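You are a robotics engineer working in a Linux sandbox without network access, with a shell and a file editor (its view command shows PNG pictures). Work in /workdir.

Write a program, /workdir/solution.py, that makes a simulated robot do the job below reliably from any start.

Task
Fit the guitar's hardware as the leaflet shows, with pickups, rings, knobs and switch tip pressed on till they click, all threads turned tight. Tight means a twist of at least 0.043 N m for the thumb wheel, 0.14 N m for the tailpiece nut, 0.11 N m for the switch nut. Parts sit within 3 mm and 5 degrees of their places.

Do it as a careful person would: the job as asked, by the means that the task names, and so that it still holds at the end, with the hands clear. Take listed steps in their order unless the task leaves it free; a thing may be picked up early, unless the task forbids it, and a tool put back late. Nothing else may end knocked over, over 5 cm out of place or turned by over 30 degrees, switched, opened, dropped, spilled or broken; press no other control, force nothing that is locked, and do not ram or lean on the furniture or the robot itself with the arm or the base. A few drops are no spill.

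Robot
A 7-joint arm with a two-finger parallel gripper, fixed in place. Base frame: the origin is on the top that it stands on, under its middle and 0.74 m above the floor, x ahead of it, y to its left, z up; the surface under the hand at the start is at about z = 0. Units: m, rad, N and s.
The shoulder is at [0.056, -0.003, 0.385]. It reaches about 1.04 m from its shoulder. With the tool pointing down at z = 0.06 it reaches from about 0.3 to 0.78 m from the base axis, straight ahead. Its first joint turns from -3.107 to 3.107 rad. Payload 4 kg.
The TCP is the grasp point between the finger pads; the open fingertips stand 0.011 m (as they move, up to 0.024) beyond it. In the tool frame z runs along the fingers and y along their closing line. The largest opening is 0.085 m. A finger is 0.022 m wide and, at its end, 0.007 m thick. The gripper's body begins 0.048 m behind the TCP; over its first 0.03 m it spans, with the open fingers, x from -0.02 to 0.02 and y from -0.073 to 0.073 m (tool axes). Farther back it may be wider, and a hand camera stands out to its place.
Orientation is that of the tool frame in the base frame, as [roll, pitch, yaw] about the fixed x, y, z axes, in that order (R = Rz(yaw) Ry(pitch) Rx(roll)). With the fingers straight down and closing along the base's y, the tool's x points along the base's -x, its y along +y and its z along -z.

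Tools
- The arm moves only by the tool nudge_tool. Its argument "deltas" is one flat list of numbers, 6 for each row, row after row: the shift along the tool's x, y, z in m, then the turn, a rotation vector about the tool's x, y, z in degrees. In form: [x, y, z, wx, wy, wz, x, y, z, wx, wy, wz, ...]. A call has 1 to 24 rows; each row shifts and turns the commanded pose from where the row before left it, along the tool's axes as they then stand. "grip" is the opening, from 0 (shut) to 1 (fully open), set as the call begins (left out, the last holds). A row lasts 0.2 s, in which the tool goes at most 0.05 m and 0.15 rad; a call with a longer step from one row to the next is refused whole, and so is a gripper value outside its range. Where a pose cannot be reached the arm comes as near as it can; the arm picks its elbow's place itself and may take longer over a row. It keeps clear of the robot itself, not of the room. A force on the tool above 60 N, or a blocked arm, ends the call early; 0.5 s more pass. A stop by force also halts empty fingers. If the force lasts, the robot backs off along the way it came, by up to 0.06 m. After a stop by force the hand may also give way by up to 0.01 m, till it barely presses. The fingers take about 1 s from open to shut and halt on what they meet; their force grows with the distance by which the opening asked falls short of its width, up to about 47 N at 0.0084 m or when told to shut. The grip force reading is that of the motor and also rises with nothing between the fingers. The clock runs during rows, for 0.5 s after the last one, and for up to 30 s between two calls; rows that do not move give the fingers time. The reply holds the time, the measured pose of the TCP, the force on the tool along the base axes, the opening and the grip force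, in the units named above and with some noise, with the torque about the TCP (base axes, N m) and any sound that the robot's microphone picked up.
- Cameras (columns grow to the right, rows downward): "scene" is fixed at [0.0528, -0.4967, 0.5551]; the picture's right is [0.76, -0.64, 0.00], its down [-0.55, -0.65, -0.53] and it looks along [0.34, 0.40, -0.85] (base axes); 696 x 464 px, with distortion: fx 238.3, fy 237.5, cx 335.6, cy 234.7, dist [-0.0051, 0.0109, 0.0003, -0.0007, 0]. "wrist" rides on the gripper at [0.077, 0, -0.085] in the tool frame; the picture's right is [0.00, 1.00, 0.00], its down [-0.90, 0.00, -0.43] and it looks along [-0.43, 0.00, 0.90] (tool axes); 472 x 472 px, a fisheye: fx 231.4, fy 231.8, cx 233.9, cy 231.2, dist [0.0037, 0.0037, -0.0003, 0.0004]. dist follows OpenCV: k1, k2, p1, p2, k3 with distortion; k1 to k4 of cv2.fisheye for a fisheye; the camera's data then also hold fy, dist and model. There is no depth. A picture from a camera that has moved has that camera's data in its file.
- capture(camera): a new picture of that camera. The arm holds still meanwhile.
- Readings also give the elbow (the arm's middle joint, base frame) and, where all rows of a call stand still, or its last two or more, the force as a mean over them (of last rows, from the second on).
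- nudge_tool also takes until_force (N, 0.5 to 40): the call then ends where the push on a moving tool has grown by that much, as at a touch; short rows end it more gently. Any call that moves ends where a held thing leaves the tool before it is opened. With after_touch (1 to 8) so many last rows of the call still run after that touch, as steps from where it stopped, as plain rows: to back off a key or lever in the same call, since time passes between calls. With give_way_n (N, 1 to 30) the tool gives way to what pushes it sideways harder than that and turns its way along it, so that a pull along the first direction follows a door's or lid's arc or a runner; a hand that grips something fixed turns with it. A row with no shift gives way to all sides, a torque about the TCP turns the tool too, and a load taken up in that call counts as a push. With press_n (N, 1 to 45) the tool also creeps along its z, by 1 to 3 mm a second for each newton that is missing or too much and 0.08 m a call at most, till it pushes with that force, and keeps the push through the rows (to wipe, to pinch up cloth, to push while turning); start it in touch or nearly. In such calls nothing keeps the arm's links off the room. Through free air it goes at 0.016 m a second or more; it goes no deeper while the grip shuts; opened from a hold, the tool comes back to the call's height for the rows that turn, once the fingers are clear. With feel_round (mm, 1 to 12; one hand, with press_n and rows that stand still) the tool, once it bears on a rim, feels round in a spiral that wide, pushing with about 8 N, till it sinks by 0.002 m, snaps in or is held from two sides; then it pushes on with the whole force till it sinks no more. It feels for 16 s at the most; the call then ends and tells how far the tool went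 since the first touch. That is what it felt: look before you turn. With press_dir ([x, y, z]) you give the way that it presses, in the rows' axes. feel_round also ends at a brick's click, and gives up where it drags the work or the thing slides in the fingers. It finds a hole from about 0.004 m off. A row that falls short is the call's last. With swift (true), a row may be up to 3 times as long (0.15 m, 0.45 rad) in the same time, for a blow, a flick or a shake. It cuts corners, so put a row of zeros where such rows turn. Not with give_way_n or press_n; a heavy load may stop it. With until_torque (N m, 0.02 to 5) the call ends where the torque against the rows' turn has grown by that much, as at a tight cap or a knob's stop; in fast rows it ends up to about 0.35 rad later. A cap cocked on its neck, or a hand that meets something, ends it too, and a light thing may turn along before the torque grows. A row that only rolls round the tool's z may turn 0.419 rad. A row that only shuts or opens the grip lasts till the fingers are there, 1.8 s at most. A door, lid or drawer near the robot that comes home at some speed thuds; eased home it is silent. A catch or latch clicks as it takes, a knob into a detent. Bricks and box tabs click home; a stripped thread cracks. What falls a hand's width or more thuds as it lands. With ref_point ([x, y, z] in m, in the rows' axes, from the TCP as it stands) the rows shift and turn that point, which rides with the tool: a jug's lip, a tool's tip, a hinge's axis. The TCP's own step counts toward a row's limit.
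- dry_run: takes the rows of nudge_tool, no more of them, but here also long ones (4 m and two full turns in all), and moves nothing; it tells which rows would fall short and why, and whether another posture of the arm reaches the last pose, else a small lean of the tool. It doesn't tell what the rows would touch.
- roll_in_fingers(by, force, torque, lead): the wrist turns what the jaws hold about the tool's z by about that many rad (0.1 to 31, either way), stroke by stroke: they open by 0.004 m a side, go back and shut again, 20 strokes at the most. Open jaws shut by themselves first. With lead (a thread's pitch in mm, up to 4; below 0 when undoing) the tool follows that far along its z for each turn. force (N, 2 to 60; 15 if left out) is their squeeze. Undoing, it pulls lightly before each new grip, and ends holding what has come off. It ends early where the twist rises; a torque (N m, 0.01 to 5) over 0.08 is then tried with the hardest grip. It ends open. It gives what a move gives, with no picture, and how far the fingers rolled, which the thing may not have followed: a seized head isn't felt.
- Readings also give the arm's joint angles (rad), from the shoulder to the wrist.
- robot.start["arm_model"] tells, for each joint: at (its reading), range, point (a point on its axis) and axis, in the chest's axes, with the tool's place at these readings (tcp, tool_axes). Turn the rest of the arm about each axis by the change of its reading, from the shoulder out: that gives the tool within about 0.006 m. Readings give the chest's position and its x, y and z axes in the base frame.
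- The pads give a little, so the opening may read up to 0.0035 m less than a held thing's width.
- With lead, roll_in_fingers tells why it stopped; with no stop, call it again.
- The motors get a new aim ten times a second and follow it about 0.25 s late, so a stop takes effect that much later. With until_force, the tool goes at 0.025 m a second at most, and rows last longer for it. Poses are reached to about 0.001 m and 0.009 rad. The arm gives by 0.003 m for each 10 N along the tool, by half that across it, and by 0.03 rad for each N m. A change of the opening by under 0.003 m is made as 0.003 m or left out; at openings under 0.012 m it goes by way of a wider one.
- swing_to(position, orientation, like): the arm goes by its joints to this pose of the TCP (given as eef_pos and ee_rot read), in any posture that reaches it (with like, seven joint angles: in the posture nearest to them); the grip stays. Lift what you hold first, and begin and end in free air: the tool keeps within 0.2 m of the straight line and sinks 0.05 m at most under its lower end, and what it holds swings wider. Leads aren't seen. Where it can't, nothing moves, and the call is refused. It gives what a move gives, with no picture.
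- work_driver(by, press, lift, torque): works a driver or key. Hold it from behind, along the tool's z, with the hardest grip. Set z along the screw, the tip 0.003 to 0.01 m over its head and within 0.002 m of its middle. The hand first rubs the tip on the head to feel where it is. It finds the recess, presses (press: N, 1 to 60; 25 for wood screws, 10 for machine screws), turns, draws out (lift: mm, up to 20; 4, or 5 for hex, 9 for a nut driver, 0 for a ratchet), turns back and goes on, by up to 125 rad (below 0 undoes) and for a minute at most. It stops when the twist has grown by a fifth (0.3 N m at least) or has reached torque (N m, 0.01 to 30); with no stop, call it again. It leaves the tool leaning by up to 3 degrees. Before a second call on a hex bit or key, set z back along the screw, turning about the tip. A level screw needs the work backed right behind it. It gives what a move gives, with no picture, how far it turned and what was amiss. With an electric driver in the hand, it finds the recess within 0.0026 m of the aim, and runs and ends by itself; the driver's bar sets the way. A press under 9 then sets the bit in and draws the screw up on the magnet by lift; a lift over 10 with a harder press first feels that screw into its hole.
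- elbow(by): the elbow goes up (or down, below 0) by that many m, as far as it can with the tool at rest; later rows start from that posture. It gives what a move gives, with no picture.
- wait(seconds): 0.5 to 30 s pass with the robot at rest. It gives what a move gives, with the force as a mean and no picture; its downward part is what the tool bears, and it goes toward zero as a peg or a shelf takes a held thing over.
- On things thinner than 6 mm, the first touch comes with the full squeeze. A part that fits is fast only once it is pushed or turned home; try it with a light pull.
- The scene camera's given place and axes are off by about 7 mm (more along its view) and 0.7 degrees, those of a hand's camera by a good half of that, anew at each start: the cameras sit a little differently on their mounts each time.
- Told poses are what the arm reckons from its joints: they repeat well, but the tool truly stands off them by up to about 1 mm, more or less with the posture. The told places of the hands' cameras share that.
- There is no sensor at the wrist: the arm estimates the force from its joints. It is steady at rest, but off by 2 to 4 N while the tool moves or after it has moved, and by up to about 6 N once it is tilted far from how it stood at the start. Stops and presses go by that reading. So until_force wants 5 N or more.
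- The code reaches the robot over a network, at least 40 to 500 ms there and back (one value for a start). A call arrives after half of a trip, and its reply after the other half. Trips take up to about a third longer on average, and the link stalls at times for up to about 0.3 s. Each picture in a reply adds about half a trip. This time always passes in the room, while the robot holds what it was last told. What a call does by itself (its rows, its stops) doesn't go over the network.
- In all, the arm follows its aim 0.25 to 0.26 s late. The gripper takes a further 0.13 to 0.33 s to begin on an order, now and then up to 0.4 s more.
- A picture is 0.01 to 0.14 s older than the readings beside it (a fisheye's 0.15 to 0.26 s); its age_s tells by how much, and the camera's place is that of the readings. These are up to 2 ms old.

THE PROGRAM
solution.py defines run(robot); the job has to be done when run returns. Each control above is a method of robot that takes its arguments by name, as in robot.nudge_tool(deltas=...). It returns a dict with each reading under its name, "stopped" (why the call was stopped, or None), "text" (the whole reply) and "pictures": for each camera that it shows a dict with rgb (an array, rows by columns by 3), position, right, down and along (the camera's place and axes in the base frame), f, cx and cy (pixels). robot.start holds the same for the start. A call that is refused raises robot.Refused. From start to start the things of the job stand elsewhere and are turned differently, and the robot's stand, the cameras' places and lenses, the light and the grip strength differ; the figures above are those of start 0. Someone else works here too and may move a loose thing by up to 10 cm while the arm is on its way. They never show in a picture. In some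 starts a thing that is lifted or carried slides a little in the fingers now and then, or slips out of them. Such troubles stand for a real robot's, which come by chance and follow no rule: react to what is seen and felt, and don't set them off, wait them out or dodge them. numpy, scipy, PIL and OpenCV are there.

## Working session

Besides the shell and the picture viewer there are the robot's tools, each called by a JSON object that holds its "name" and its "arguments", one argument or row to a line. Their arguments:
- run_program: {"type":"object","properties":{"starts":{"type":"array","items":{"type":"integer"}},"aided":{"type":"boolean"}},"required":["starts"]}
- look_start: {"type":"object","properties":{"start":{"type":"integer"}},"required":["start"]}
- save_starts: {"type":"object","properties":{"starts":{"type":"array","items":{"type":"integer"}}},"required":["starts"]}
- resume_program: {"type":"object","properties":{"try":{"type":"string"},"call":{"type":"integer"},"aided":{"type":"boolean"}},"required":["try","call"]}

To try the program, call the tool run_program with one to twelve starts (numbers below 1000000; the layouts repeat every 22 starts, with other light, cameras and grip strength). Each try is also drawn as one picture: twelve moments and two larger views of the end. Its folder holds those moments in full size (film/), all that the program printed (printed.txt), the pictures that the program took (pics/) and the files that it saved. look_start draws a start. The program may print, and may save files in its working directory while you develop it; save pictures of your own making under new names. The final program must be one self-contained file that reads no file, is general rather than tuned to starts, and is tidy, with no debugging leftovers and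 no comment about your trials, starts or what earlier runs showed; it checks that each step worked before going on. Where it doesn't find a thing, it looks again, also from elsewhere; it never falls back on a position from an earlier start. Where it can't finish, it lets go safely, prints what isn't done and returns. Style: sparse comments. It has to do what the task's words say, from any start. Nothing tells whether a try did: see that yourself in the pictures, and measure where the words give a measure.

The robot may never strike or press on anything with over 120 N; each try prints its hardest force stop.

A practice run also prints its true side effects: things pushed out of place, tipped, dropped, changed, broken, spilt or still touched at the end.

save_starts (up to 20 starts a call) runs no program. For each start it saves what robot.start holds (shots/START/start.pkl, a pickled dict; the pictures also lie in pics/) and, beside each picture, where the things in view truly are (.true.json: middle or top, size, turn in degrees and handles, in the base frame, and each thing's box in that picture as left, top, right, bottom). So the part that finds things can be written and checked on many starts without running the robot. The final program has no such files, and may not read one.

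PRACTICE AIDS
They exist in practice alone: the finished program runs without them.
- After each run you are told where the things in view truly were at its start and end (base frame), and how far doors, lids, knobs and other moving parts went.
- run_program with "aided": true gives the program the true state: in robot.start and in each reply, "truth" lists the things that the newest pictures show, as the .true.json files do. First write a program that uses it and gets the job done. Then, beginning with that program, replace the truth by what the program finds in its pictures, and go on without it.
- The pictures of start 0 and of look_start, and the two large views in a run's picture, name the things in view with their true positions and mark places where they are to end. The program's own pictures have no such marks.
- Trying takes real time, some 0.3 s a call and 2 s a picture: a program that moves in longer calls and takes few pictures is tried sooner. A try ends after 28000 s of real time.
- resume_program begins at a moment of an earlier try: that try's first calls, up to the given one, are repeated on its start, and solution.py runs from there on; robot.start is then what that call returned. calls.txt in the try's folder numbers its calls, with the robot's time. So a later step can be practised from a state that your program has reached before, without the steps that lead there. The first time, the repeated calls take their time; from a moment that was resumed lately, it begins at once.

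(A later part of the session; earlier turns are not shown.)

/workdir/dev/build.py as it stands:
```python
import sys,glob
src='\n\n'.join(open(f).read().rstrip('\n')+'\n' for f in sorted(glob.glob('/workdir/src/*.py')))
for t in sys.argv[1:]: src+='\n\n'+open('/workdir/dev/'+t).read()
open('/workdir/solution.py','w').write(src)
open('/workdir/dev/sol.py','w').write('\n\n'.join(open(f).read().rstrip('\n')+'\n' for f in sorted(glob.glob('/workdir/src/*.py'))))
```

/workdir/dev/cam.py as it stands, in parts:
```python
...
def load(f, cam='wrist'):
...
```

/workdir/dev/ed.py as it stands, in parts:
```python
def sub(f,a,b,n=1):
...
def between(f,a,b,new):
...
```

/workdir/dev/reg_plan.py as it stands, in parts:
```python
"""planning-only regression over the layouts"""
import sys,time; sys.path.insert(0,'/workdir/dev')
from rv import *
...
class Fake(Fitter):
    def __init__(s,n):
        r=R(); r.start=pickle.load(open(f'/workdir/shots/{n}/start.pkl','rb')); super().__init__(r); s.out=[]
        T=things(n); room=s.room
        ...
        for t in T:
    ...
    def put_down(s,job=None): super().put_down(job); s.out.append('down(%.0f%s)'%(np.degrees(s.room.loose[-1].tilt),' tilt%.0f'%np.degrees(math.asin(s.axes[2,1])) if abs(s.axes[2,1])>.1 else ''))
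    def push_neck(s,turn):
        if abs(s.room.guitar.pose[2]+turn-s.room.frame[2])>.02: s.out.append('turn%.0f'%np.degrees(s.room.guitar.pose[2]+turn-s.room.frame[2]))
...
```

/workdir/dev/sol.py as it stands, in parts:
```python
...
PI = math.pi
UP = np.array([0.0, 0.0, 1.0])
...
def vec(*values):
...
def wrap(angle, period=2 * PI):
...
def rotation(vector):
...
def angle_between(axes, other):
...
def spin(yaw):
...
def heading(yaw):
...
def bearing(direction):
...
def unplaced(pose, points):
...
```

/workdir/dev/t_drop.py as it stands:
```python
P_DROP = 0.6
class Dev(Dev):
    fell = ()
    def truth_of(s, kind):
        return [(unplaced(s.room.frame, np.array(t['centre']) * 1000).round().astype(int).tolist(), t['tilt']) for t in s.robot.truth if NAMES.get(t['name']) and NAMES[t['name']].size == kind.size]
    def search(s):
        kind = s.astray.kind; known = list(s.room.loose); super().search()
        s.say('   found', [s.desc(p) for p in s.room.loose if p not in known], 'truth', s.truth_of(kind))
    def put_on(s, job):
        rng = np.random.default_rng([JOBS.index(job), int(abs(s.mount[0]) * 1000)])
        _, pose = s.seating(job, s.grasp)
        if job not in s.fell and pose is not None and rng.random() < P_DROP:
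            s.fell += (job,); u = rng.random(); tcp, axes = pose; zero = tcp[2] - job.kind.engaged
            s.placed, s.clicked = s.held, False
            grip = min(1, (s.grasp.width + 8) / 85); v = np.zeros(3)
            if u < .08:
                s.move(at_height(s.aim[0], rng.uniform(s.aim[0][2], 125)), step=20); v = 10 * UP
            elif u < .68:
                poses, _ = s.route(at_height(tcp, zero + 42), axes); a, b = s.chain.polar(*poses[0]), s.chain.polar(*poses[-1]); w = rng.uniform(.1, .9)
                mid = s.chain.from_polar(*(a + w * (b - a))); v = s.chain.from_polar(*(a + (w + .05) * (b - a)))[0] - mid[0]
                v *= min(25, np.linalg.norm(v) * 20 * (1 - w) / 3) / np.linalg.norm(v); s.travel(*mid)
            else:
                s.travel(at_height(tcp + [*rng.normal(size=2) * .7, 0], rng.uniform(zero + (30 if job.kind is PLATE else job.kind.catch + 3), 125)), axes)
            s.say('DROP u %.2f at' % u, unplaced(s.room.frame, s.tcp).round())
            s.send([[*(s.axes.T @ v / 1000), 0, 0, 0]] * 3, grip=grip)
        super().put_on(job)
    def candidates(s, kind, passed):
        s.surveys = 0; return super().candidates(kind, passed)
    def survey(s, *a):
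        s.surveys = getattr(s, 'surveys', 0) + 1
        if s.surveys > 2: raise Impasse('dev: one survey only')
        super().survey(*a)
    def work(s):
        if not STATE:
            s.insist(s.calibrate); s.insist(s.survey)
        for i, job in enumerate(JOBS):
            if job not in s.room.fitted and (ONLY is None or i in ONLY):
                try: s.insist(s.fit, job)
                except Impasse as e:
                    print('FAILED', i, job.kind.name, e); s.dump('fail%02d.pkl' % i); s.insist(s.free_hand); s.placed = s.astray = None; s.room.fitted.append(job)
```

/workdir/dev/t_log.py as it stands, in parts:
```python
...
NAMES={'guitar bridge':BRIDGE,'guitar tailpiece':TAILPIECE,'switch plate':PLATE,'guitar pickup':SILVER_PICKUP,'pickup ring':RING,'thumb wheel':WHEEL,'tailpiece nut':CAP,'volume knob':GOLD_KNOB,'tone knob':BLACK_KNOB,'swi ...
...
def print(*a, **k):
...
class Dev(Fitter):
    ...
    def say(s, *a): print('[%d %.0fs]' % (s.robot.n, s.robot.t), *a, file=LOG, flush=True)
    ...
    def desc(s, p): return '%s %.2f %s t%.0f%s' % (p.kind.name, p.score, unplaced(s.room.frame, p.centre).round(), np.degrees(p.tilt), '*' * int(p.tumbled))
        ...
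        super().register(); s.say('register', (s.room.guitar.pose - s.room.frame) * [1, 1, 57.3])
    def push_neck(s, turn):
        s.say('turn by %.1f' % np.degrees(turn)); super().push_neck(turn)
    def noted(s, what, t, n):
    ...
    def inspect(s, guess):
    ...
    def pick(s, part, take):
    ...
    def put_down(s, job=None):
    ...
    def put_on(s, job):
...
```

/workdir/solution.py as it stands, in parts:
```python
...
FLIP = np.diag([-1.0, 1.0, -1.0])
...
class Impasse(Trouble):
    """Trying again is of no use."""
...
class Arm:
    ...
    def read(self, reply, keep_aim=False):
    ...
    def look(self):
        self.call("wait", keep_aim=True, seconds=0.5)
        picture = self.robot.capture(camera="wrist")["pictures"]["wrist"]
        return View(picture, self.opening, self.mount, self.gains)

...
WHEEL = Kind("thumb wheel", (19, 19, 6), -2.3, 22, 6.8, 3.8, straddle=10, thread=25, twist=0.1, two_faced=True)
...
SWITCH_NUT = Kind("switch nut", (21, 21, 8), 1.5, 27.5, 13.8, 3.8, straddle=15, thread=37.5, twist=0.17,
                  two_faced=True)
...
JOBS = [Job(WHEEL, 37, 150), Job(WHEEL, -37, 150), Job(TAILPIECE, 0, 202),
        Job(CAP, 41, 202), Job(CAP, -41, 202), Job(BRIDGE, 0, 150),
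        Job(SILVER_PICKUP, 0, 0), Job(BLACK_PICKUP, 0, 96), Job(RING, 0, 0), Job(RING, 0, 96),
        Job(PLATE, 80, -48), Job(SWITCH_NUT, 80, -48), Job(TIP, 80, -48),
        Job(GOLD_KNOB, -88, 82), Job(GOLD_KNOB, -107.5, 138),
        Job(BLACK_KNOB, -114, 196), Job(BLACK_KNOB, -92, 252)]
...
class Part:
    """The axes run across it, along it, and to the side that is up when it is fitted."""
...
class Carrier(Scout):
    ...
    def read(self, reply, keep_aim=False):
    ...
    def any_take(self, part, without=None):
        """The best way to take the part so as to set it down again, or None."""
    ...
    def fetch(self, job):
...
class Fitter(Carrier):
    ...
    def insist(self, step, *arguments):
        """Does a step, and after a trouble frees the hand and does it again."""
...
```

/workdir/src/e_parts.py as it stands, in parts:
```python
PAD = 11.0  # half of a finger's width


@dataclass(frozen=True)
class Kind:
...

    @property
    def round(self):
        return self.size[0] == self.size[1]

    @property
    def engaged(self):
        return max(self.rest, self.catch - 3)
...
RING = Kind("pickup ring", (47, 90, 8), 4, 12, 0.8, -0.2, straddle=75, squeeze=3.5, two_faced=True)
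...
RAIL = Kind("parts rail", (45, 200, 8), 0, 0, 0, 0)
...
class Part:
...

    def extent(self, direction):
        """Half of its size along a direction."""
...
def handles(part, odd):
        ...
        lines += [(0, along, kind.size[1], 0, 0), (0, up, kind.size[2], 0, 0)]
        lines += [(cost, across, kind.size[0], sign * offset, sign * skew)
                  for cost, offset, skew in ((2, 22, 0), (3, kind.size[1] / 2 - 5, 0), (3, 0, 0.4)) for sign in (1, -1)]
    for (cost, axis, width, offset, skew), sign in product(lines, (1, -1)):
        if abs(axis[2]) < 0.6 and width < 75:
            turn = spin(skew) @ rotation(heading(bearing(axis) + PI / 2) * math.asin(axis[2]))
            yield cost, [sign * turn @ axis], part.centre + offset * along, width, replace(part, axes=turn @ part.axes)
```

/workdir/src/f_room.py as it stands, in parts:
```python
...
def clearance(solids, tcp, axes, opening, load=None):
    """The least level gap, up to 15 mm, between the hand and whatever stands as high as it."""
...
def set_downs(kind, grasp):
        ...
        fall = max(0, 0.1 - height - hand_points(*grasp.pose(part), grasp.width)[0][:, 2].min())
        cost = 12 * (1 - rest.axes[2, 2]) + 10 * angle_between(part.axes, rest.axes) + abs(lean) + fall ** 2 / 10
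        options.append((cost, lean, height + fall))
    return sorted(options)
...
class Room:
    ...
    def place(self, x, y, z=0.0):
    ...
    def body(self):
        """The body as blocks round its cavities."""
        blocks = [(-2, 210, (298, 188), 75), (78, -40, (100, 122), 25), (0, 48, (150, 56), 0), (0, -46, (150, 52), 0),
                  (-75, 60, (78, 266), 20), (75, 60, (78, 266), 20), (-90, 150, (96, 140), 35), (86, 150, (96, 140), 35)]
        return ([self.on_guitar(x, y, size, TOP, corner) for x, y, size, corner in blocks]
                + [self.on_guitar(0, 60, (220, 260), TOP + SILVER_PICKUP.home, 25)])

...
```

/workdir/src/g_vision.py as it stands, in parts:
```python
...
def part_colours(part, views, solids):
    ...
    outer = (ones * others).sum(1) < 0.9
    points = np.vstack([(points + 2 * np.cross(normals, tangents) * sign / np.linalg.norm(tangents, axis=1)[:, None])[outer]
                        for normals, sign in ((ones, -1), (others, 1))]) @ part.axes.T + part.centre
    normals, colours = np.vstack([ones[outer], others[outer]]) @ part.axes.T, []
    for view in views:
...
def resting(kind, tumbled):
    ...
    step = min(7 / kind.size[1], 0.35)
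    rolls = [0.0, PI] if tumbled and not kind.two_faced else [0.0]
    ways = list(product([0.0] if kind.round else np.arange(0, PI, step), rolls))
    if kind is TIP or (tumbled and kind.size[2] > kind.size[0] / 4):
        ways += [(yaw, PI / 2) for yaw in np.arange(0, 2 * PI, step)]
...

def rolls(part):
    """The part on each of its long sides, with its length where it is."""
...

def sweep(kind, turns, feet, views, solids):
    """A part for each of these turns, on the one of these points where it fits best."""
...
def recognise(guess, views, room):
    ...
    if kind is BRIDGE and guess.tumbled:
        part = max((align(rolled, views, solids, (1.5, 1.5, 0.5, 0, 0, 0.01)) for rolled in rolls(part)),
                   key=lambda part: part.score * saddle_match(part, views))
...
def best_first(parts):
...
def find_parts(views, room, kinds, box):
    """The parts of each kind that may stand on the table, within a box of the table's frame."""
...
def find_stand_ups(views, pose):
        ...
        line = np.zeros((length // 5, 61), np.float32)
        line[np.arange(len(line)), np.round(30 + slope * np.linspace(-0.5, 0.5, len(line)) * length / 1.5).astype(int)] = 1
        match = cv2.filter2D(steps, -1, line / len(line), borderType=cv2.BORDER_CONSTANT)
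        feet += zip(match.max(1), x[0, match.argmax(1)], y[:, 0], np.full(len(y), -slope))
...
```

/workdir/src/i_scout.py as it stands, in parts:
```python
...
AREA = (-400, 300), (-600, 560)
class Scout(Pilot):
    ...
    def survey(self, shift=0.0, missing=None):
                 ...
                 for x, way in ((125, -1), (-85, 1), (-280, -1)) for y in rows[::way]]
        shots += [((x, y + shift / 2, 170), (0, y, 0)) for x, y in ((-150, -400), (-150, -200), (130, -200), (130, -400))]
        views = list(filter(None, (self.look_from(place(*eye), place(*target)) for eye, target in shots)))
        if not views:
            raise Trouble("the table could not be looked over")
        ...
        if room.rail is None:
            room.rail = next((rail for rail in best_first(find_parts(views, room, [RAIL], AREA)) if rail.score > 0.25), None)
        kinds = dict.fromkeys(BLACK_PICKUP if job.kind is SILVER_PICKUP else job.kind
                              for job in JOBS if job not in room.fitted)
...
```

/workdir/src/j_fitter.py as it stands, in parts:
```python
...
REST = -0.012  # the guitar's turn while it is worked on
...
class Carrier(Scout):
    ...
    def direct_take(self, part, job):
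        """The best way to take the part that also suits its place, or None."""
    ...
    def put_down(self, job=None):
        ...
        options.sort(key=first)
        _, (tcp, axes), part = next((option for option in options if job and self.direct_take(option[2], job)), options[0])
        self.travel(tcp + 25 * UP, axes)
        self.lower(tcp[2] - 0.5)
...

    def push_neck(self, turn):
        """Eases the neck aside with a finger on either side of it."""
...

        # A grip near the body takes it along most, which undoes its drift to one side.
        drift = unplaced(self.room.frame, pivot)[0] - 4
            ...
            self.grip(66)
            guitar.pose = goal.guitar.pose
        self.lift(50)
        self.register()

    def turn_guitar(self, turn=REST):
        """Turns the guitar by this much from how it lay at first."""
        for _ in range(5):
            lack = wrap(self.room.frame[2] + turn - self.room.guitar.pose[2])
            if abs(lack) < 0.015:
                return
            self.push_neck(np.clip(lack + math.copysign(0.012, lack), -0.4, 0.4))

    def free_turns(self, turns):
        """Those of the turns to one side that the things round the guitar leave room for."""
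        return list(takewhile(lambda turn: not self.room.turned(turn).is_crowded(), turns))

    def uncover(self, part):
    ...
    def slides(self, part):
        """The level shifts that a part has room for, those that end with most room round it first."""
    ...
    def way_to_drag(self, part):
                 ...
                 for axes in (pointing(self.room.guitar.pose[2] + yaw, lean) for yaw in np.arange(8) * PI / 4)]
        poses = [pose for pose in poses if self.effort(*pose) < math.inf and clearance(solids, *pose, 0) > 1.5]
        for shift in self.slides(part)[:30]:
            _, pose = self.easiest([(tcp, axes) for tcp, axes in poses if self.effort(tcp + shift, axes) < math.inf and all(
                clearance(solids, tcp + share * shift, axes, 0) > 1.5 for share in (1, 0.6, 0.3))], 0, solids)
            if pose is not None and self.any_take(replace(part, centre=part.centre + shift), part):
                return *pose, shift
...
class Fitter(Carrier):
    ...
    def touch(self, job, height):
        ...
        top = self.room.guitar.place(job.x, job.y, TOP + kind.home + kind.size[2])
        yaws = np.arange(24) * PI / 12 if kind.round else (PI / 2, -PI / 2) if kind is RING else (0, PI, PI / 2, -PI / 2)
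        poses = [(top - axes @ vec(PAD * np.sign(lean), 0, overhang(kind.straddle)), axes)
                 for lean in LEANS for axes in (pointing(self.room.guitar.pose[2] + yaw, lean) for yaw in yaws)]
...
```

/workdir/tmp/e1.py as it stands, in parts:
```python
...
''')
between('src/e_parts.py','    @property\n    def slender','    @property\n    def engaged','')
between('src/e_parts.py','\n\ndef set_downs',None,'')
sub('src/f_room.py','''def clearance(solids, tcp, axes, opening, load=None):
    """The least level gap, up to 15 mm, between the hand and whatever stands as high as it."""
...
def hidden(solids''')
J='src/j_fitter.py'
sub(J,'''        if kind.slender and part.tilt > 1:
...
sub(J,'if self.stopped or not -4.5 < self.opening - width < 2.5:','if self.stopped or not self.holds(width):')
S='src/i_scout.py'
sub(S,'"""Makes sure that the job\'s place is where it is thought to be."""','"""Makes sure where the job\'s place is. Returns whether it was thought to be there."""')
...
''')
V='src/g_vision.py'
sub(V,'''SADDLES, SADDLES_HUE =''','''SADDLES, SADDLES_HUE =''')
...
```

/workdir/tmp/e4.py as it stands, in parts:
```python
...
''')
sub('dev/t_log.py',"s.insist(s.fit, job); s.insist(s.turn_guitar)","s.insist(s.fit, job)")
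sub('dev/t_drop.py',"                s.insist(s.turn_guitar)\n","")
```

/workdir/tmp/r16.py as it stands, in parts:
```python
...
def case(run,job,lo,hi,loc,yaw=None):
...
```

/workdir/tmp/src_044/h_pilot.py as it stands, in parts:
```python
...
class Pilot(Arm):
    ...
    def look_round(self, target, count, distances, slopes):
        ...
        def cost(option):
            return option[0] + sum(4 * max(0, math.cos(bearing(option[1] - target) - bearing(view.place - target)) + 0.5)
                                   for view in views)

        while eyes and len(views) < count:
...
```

```bash
cd /workdir && cat > tmp/e2.py <<'EOF'
import sys; sys.path.insert(0,'/workdir/dev')
from ed import *
sub('src/f_room.py','''        cost = 12 * (1 - rest.axes[2, 2]) + 10 * angle_between(part.axes, rest.axes) + abs(lean) + fall ** 2 / 10
''','''        cost = 12 * rest.regrips + 10 * angle_between(part.axes, rest.axes) + abs(lean) + fall ** 2 / 10
''')
sub('src/e_parts.py','''    def extent(self, direction):''','''    @property
    def regrips(self):
        """How many quarter turns in the fingers bring it upright; a long bar on its side goes by way of its end."""
        return 1 - self.axes[2, 2] + abs(self.axes[2, 0]) * (self.kind.size[1] > WIDEST)

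    def extent(self, direction):''')
sub('src/e_parts.py','''PAD = 11.0  # half of a finger's width
''','''PAD = 11.0  # half of a finger's width
WIDEST = 75.0  # the most that the fingers take between them
''')
sub('src/e_parts.py','''        lines += [(cost, across, kind.size[0], sign * offset, sign * skew)
                  for cost, offset, skew in ((2, 22, 0), (3, kind.size[1] / 2 - 5, 0), (3, 0, 0.4)) for sign in (1, -1)]
''','''        lines += [(cost, across, kind.size[0], sign * offset, sign * skew) for sign in (1, -1)
                  for cost, offset, skew in ((2, 22, 0), (3, kind.size[1] / 2 - 5, 0), (3, 0, 0.4))]
''')
sub('src/e_parts.py','''        if abs(axis[2]) < 0.6 and width < 75:
            turn = spin(skew) @ rotation(heading(bearing(axis) + PI / 2) * math.asin(axis[2]))
            yield cost, [sign * turn @ axis], part.centre + offset * along, width, replace(part, axes=turn @ part.axes)
''','''        if abs(axis[2]) < 0.72 and width < WIDEST:
            turn = spin(skew) @ rotation(heading(bearing(axis) + PI / 2) * math.asin(axis[2]))
            turned = replace(part, axes=turn @ part.axes)
            yield cost, [sign * turn @ axis], part.centre + offset * along, width, turned
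''')
sub('src/f_room.py','''        blocks = [(-2, 210, (298, 188), 75), (78, -40, (100, 122), 25), (0, 48, (150, 56), 0), (0, -46, (150, 52), 0),
                  (-75, 60, (78, 266), 20), (75, 60, (78, 266), 20), (-90, 150, (96, 140), 35), (86, 150, (96, 140), 35)]
''','''        blocks = [(-2, 210, (298, 188), 75), (78, -40, (100, 122), 25), (0, 48, (150, 56), 0),
                  (0, -46, (150, 52), 0), (-75, 60, (78, 266), 20), (75, 60, (78, 266), 20),
                  (-90, 150, (96, 140), 35), (86, 150, (96, 140), 35)]
''')
sub('src/g_vision.py','''    points = np.vstack([(points + 2 * np.cross(normals, tangents) * sign / np.linalg.norm(tangents, axis=1)[:, None])[outer]
                        for normals, sign in ((ones, -1), (others, 1))]) @ part.axes.T + part.centre
''','''    steps = 2 * tangents / np.linalg.norm(tangents, axis=1, keepdims=True)
    points = np.vstack([(points + np.cross(normals, steps))[outer] for normals in (-ones, others)])
    points = points @ part.axes.T + part.centre
''')
sub('src/g_vision.py','''    rolls = [0.0, PI] if tumbled and not kind.two_faced else [0.0]
    ways = list(product([0.0] if kind.round else np.arange(0, PI, step), rolls))
''','''    faces = [0.0, PI] if tumbled and not kind.two_faced else [0.0]
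    ways = list(product([0.0] if kind.round else np.arange(0, PI, step), faces))
''')
between('src/g_vision.py','def rolls(part):','def sweep(','''def rolls(bridge):
    """The bridge on each of its long sides and aslant on its saddles, with its length where it is."""
    along = bridge.axes[:, 1]
    across = np.cross(along, UP if abs(along[2]) < 0.9 else bridge.axes[:, 2])
    across /= np.linalg.norm(across)
    for roll, height in ((0, 6), (PI / 2, 7), (-PI / 2, 7), (PI, 6), (2.5, 7), (-2.5, 7)):
        axes = np.c_[across, along, np.cross(across, along)] @ rotation([0, roll, 0])
        yield replace(bridge, axes=axes, centre=bridge.centre + (height - 6.5) * UP)


''')
sub('src/g_vision.py','(1.5, 1.5, 0.5, 0, 0, 0.01)','(1.5, 1.5, 1.2, 0, 0, 0.01)')
sub('src/g_vision.py','''        line[np.arange(len(line)), np.round(30 + slope * np.linspace(-0.5, 0.5, len(line)) * length / 1.5).astype(int)] = 1
''','''        columns = 30 + slope * np.linspace(-0.5, 0.5, len(line)) * length / 1.5
        line[np.arange(len(line)), columns.round().astype(int)] = 1
''')
sub('src/h_pilot.py','''            return option[0] + sum(4 * max(0, math.cos(bearing(option[1] - target) - bearing(view.place - target)) + 0.5)
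                                   for view in views)
''','''            rank, eye = option
            turns = [bearing(eye - target) - bearing(view.place - target) for view in views]
            return rank + 4 * sum(max(0, math.cos(turn) + 0.5) for turn in turns)
''')
sub('src/i_scout.py','''        shots += [((x, y + shift / 2, 170), (0, y, 0)) for x, y in ((-150, -400), (-150, -200), (130, -200), (130, -400))]
''','''        shots += [((x, y + shift / 2, 170), (0, y, 0))
                  for x, y in ((-150, -400), (-150, -200), (130, -200), (130, -400))]
''')
sub('src/i_scout.py','''            room.rail = next((rail for rail in best_first(find_parts(views, room, [RAIL], AREA)) if rail.score > 0.25), None)
''','''            rails = best_first(find_parts(views, room, [RAIL], AREA))
            room.rail = next((rail for rail in rails if rail.score > 0.25), None)
''')
sub('src/j_fitter.py','''        _, (tcp, axes), part = next((option for option in options if job and self.direct_take(option[2], job)), options[0])
''','''        suitable = (option for option in options if job and self.direct_take(option[2], job))
        _, (tcp, axes), part = next(suitable, options[0])
''')
sub('src/j_fitter.py','''        poses = [pose for pose in poses if self.effort(*pose) < math.inf and clearance(solids, *pose, 0) > 1.5]
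        for shift in self.slides(part)[:30]:
            _, pose = self.easiest([(tcp, axes) for tcp, axes in poses if self.effort(tcp + shift, axes) < math.inf and all(
                clearance(solids, tcp + share * shift, axes, 0) > 1.5 for share in (1, 0.6, 0.3))], 0, solids)
''','''
        def is_free(tcp, axes):
            return self.effort(tcp, axes) < math.inf and clearance(solids, tcp, axes, 0) > 1.5

        poses = [pose for pose in poses if is_free(*pose)]
        for shift in self.slides(part)[:30]:
            _, pose = self.easiest([(tcp, axes) for tcp, axes in poses
                                    if all(is_free(tcp + share * shift, axes) for share in (1, 0.6, 0.3))], 0, solids)
''')
sub('src/j_fitter.py','''        yaws = np.arange(24) * PI / 12 if kind.round else (PI / 2, -PI / 2) if kind is RING else (0, PI, PI / 2, -PI / 2)
''','''        yaws = np.arange(24) * PI / 12 if kind.round else (PI / 2, -PI / 2) + (0, PI) * (kind is not RING)
''')
between('src/j_fitter.py','    def push_neck(','        # A grip near','''    def push_neck(self, turn, pull):
        """Eases the neck aside, and draws it along, with a finger on either side of it."""
        guitar, neck = self.room.guitar, self.room.neck()
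        pivot, shift = guitar.place(0, PIVOT), -pull * heading(guitar.pose[2] + PI / 2)
        solids = np.array([solid for solid in self.room.solids() if tuple(solid) not in neck[:-1]])

        def turned(point, axes):
            return pivot + shift + spin(turn) @ (point - pivot), spin(turn) @ axes

''')
sub('src/j_fitter.py','''            guitar.pose = goal.guitar.pose
''','''            guitar.pose = vec(*turned(guitar.place(0, 0), UP)[0][:2], guitar.pose[2] + turn)
''')
between('src/j_fitter.py','    def turn_guitar(','    def free_turns(','''    def turn_guitar(self, turn=REST):
        """Turns the guitar by this much from how it lay at first, and draws it back if it has slid lengthwise."""
        guitar, frame = self.room.guitar, self.room.frame
        for _ in range(5):
            lack = wrap(frame[2] + turn - guitar.pose[2])
            slid = unplaced(frame, guitar.place(0, PIVOT))[1] - PIVOT
            pull = slid if abs(slid) > 25 else 0
            if abs(lack) < 0.015 and not pull:
                return
            self.push_neck(np.clip(lack + math.copysign(0.012, lack), -0.4, 0.4), pull)

''')
sub('dev/t_log.py','''    def push_neck(s, turn):
        s.say('turn by %.1f' % np.degrees(turn)); super().push_neck(turn)''','''    def push_neck(s, turn, pull):
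        s.say('turn by %.1f pull %.0f' % (np.degrees(turn), pull)); super().push_neck(turn, pull)''')
sub('dev/reg_plan.py','def push_neck(s,turn):','def push_neck(s,turn,pull):')
sub('dev/reg_plan.py','super().push_neck(turn)','super().push_neck(turn,pull)')
EOF
python tmp/e2.py && python dev/build.py && (timeout 400 python tmp/r16.py > tmp/o1.txt 2>&1 & timeout 400 python - <<'EOF' > tmp/o2.txt 2>&1
import sys; sys.path.insert(0,'/workdir/dev')
from fuzz import *
for seed in (8,102,1008,44):
    r=case(seed); print(r[0],r[1][:300])
EOF
wait); cat tmp/o1.txt tmp/o2.txt
```

```text
044_start54 968 (180, -178, 7) truth tilt 90 [('0.56', [181.0, -178.0, 8.0], 90), ('0.56', [181.0, -178.0, 8.0], 90), ('0.20', [210.0, -97.0, 3.0], 173)] -> ('0.56', array([ 180.6, -177.7,    7.7]), 90, array([1. , 0.1, 0. ]))
044_start54 988 (180, -178, 7) truth tilt 90 [('0.52', [181.0, -178.0, 8.0], 90), ('0.52', [181.0, -178.0, 8.0], 90), ('0.32', [252.0, -229.0, 4.0], 180)] -> ('0.52', array([ 181. , -177.9,    7.8]), 90, array([1. , 0.1, 0. ]))
044_start54 1086 (-312, -331, 7) truth tilt 143 [('0.44', [-312.0, -330.0, 7.0], 143), ('0.41', [-311.0, -331.0, 7.0], 143), ('0.18', [-267.0, -302.0, 6.0], 180)] -> ('0.46', array([-311.5, -330.3,    7.1]), 143, array([ 0.6,  0.2, -0.8]))
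044_start54 1172 (-310, -332, 7) truth tilt 180 [('0.47', [-309.0, -332.0, 6.0], 180), ('0.20', [-388.0, -232.0, 22.0], 163), ('0.19', [-263.0, -358.0, 6.0], 180)] -> ('0.47', array([-309.1, -332.1,    6.2]), 180, array([ 0.,  0., -1.]))
044_start57 2260 (18, 137, 49) truth tilt 0 [('0.51', [19.0, 138.0, 46.0], 179), ('0.51', [19.0, 138.0, 46.0], 180), ('0.16', [51.0, 37.0, 36.0], 180)] -> ('0.51', array([ 18.9, 137.8,  45.9]), 179, array([-0., -0., -1.]))
044_start57 2282 (18, 137, 49) truth tilt 0 [('0.64', [19.0, 138.0, 49.0], 2), ('0.25', [14.0, 131.0, 35.0], 90), ('0.15', [-0.0, 128.0, 33.0], 143)] -> ('0.67', array([ 18.8, 137.6,  48.8]), 0, array([-0., -0.,  1.]))
044_start60 948 (177, -95, 8) truth tilt 6 [('0.42', [176.0, -94.0, 8.0], 0), ('0.42', [176.0, -94.0, 8.0], 0), ('0.37', [245.0, -74.0, 6.0], 143)] -> ('0.48', array([176.3, -93.9,   8.6]), 0, array([0., 0., 1.]))
044_start60 1369 (177, -95, 8) truth tilt 6 [('0.51', [177.0, -94.0, 9.0], 0), ('0.36', [266.0, -66.0, 5.0], 143), ('0.27', [245.0, -74.0, 6.0], 143)] -> ('0.57', array([176.9, -93.6,   9.1]), 0, array([-0.,  0.,  1.]))
True seed 8 layout 15 job 5 bridge [-41. 139.  60.] t90 6s drag([-45.0, 0.0] 0s) pick(l37 sh0 w12) down(90) down(0)
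True seed 102 layout 9 job 2 tailpiece [155.  83.  12.] t90 4s pick(l21 sh12 w12) down(90) down(0)
True seed 1008 layout 7 job 2 tailpiece [ 81. 247.  52.] t90 5s pick(l32 sh0 w12) down(90) down(0)
True seed 44 layout 14 job 2 tailpiece [212. -75.   6.] t0 19s drag([0.0, -70.0] 2s) pick(l6 sh12 w18)
```

```bash
cd /workdir
python - <<'EOF'
import pickle
G={}
for g,ns in (('A',(1,5,9)),('B',(2,10,13)),('C',(3,4,11))):
    for n in ns:
        s=pickle.load(open(f'/workdir/shots/{n}/start.pkl','rb')); G[round(float(s['pictures']['wrist']['f']),3)]=g+str(n)
print(G)
open('/workdir/dev/t_flip.py','w').write('GROUPS=%r\n'%G+'''
class Dev(Dev):
    def truth_of(s, kind):
        return [(unplaced(s.room.frame, np.array(t['centre']) * 1000).round().astype(int).tolist(), t['tilt']) for t in s.robot.truth if NAMES.get(t['name']) and NAMES[t['name']].size == kind.size]
    def search(s):
        kind = s.astray.kind; known = list(s.room.loose); super().search()
        s.say('   found', [s.desc(p) for p in s.room.loose if p not in known], 'truth', s.truth_of(kind))
    def survey(s, *a):
        s.surveys = getattr(s, 'surveys', 0) + 1
        if s.surveys > 2: raise Impasse('dev: one survey only')
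        super().survey(*a)
    def take_off(s, job):
        s.say('TAKE OFF'); super().take_off(job)
    def invert(s, kind):
        parts = sorted((p for p in s.room.loose if p.kind is kind), key=lambda p: p.tilt)
        part = s.inspect(parts[0])
        if not part.upright:
            s.pick(part, s.any_take(part)); s.put_down(); part = s.room.loose[-1]
        part.axes = part.axes @ FLIP; part.tumbled = True
        for p in parts[1:]: p.tumbled = True
        return part
    def to_side(s, kind):
        old = Part.regrips
        Part.regrips = property(lambda p: 1 - abs(p.axes[2, 0]) + abs(p.axes[2, 2]))
        try:
            for _ in range(4):
                if s.astray: s.search()
                part = s.inspect(next(p for p in s.room.loose if p.kind is kind))
                if part is None: continue
                if abs(part.axes[2, 0]) > .9: break
                s.pick(part, s.any_take(part)); s.put_down(); s.room.loose[-1].tumbled = True
        finally: Part.regrips = old
        s.say('ON SIDE')
    def attempt(s, step, *a):
        try: s.insist(step, *a)
        except Impasse as e:
            print('FAILED', e); s.insist(s.free_hand); s.placed = s.astray = None
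    def bar(s, job):
        s.fetch(job); s.put_on(job); s.placed = None; s.room.fitted.append(job); s.say('BAR ON')
    def work(s):
        f = float(s.robot.start['pictures']['wrist']['f']); g = GROUPS[min(GROUPS, key=lambda k: abs(k - f))]; s.say('group', g)
        s.insist(s.calibrate); s.insist(s.survey)
        if g[0] == 'A':
            part = s.invert(WHEEL); s.room.loose = [p for p in s.room.loose if p is part or p.kind is not WHEEL] + [replace(p, kind=replace(WHEEL, name='other')) for p in s.room.loose if p is not part and p.kind is WHEEL]
            s.attempt(s.fit, JOBS[0])
        if g[0] == 'B':
            for job in (JOBS[5], JOBS[2]):
                s.attempt(s.to_side, job.kind); s.attempt(s.bar, job)
        if g[0] == 'C':
            s.attempt(s.fit, JOBS[10]); s.invert(SWITCH_NUT); s.attempt(s.fit, JOBS[11])
            s.attempt(s.push_neck, -0.02, -40)
''')
EOF
python dev/build.py t_log.py t_flip.py && python -c "import ast;ast.parse(open('solution.py').read())"
```

```text
{231.4: 'C11'}
```

```bash
cd /workdir && python - <<'EOF'
import pickle
for n in (1,5,9,2):
    s=pickle.load(open(f'/workdir/shots/{n}/start.pkl','rb')); print(n,s['eef_pos'],s['joint angles'],{k:(v['f'],v['position']) for k,v in s['pictures'].items()})
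EOF
```

```text
1 [0.4547, 0.1546, 0.3358] [-0.204, 0.471, -0.843, 1.658, 0.375, 1.182, 2.412] {'scene': (307.1, array([ 0.2187, -0.4953,  0.7155])), 'wrist': (231.4, array([0.3779, 0.1546, 0.4205]))}
5 [0.4377, -0.2358, 0.3654] [-0.206, 0.379, 0.51, 1.56, -0.19, 1.251, -2.396] {'scene': (310.7, array([0.4005, 0.4937, 0.7169])), 'wrist': (231.4, array([ 0.3604, -0.2353,  0.4505]))}
9 [0.4601, -0.2886, 0.3541] [-0.405, 0.487, 0.358, 1.408, -0.173, 1.278, -2.365] {'scene': (238.3, array([ 0.2208, -0.4967,  0.562 ])), 'wrist': (231.4, array([ 0.3833, -0.2892,  0.4386]))}
2 [0.2678, -0.3285, 0.285] [-0.913, 0.33, 0.127, 1.885, -0.051, 0.93, -2.079] {'scene': (264.3, array([0.4018, 0.4964, 0.7224])), 'wrist': (231.4, array([ 0.1913, -0.3284,  0.3697]))}
```

```bash
cd /workdir && python - <<'EOF'
import pickle,re
G={}
for g,ns in (('A',(1,5,9)),('B',(2,10,13)),('C',(3,4,11))):
    for n in ns:
        s=pickle.load(open(f'/workdir/shots/{n}/start.pkl','rb')); G[float(s['eef_pos'][0])]=g+str(n)
print(G)
t=open('/workdir/dev/t_flip.py').read().split('\n',1)[1].replace("s.robot.start['pictures']['wrist']['f']","s.robot.start['eef_pos'][0]")
open('/workdir/dev/t_flip.py','w').write('GROUPS=%r\n'%G+t)
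EOF
python dev/build.py t_log.py t_flip.py && python -c "import ast;ast.parse(open('solution.py').read())" && cp -r src tmp/src_045
```

```text
{0.4547: 'A1', 0.4377: 'A5', 0.4601: 'A9', 0.2678: 'B2', 0.5423: 'B10', 0.294: 'B13', 0.5293: 'C3', 0.4421: 'C4', 0.5125: 'C11'}
```

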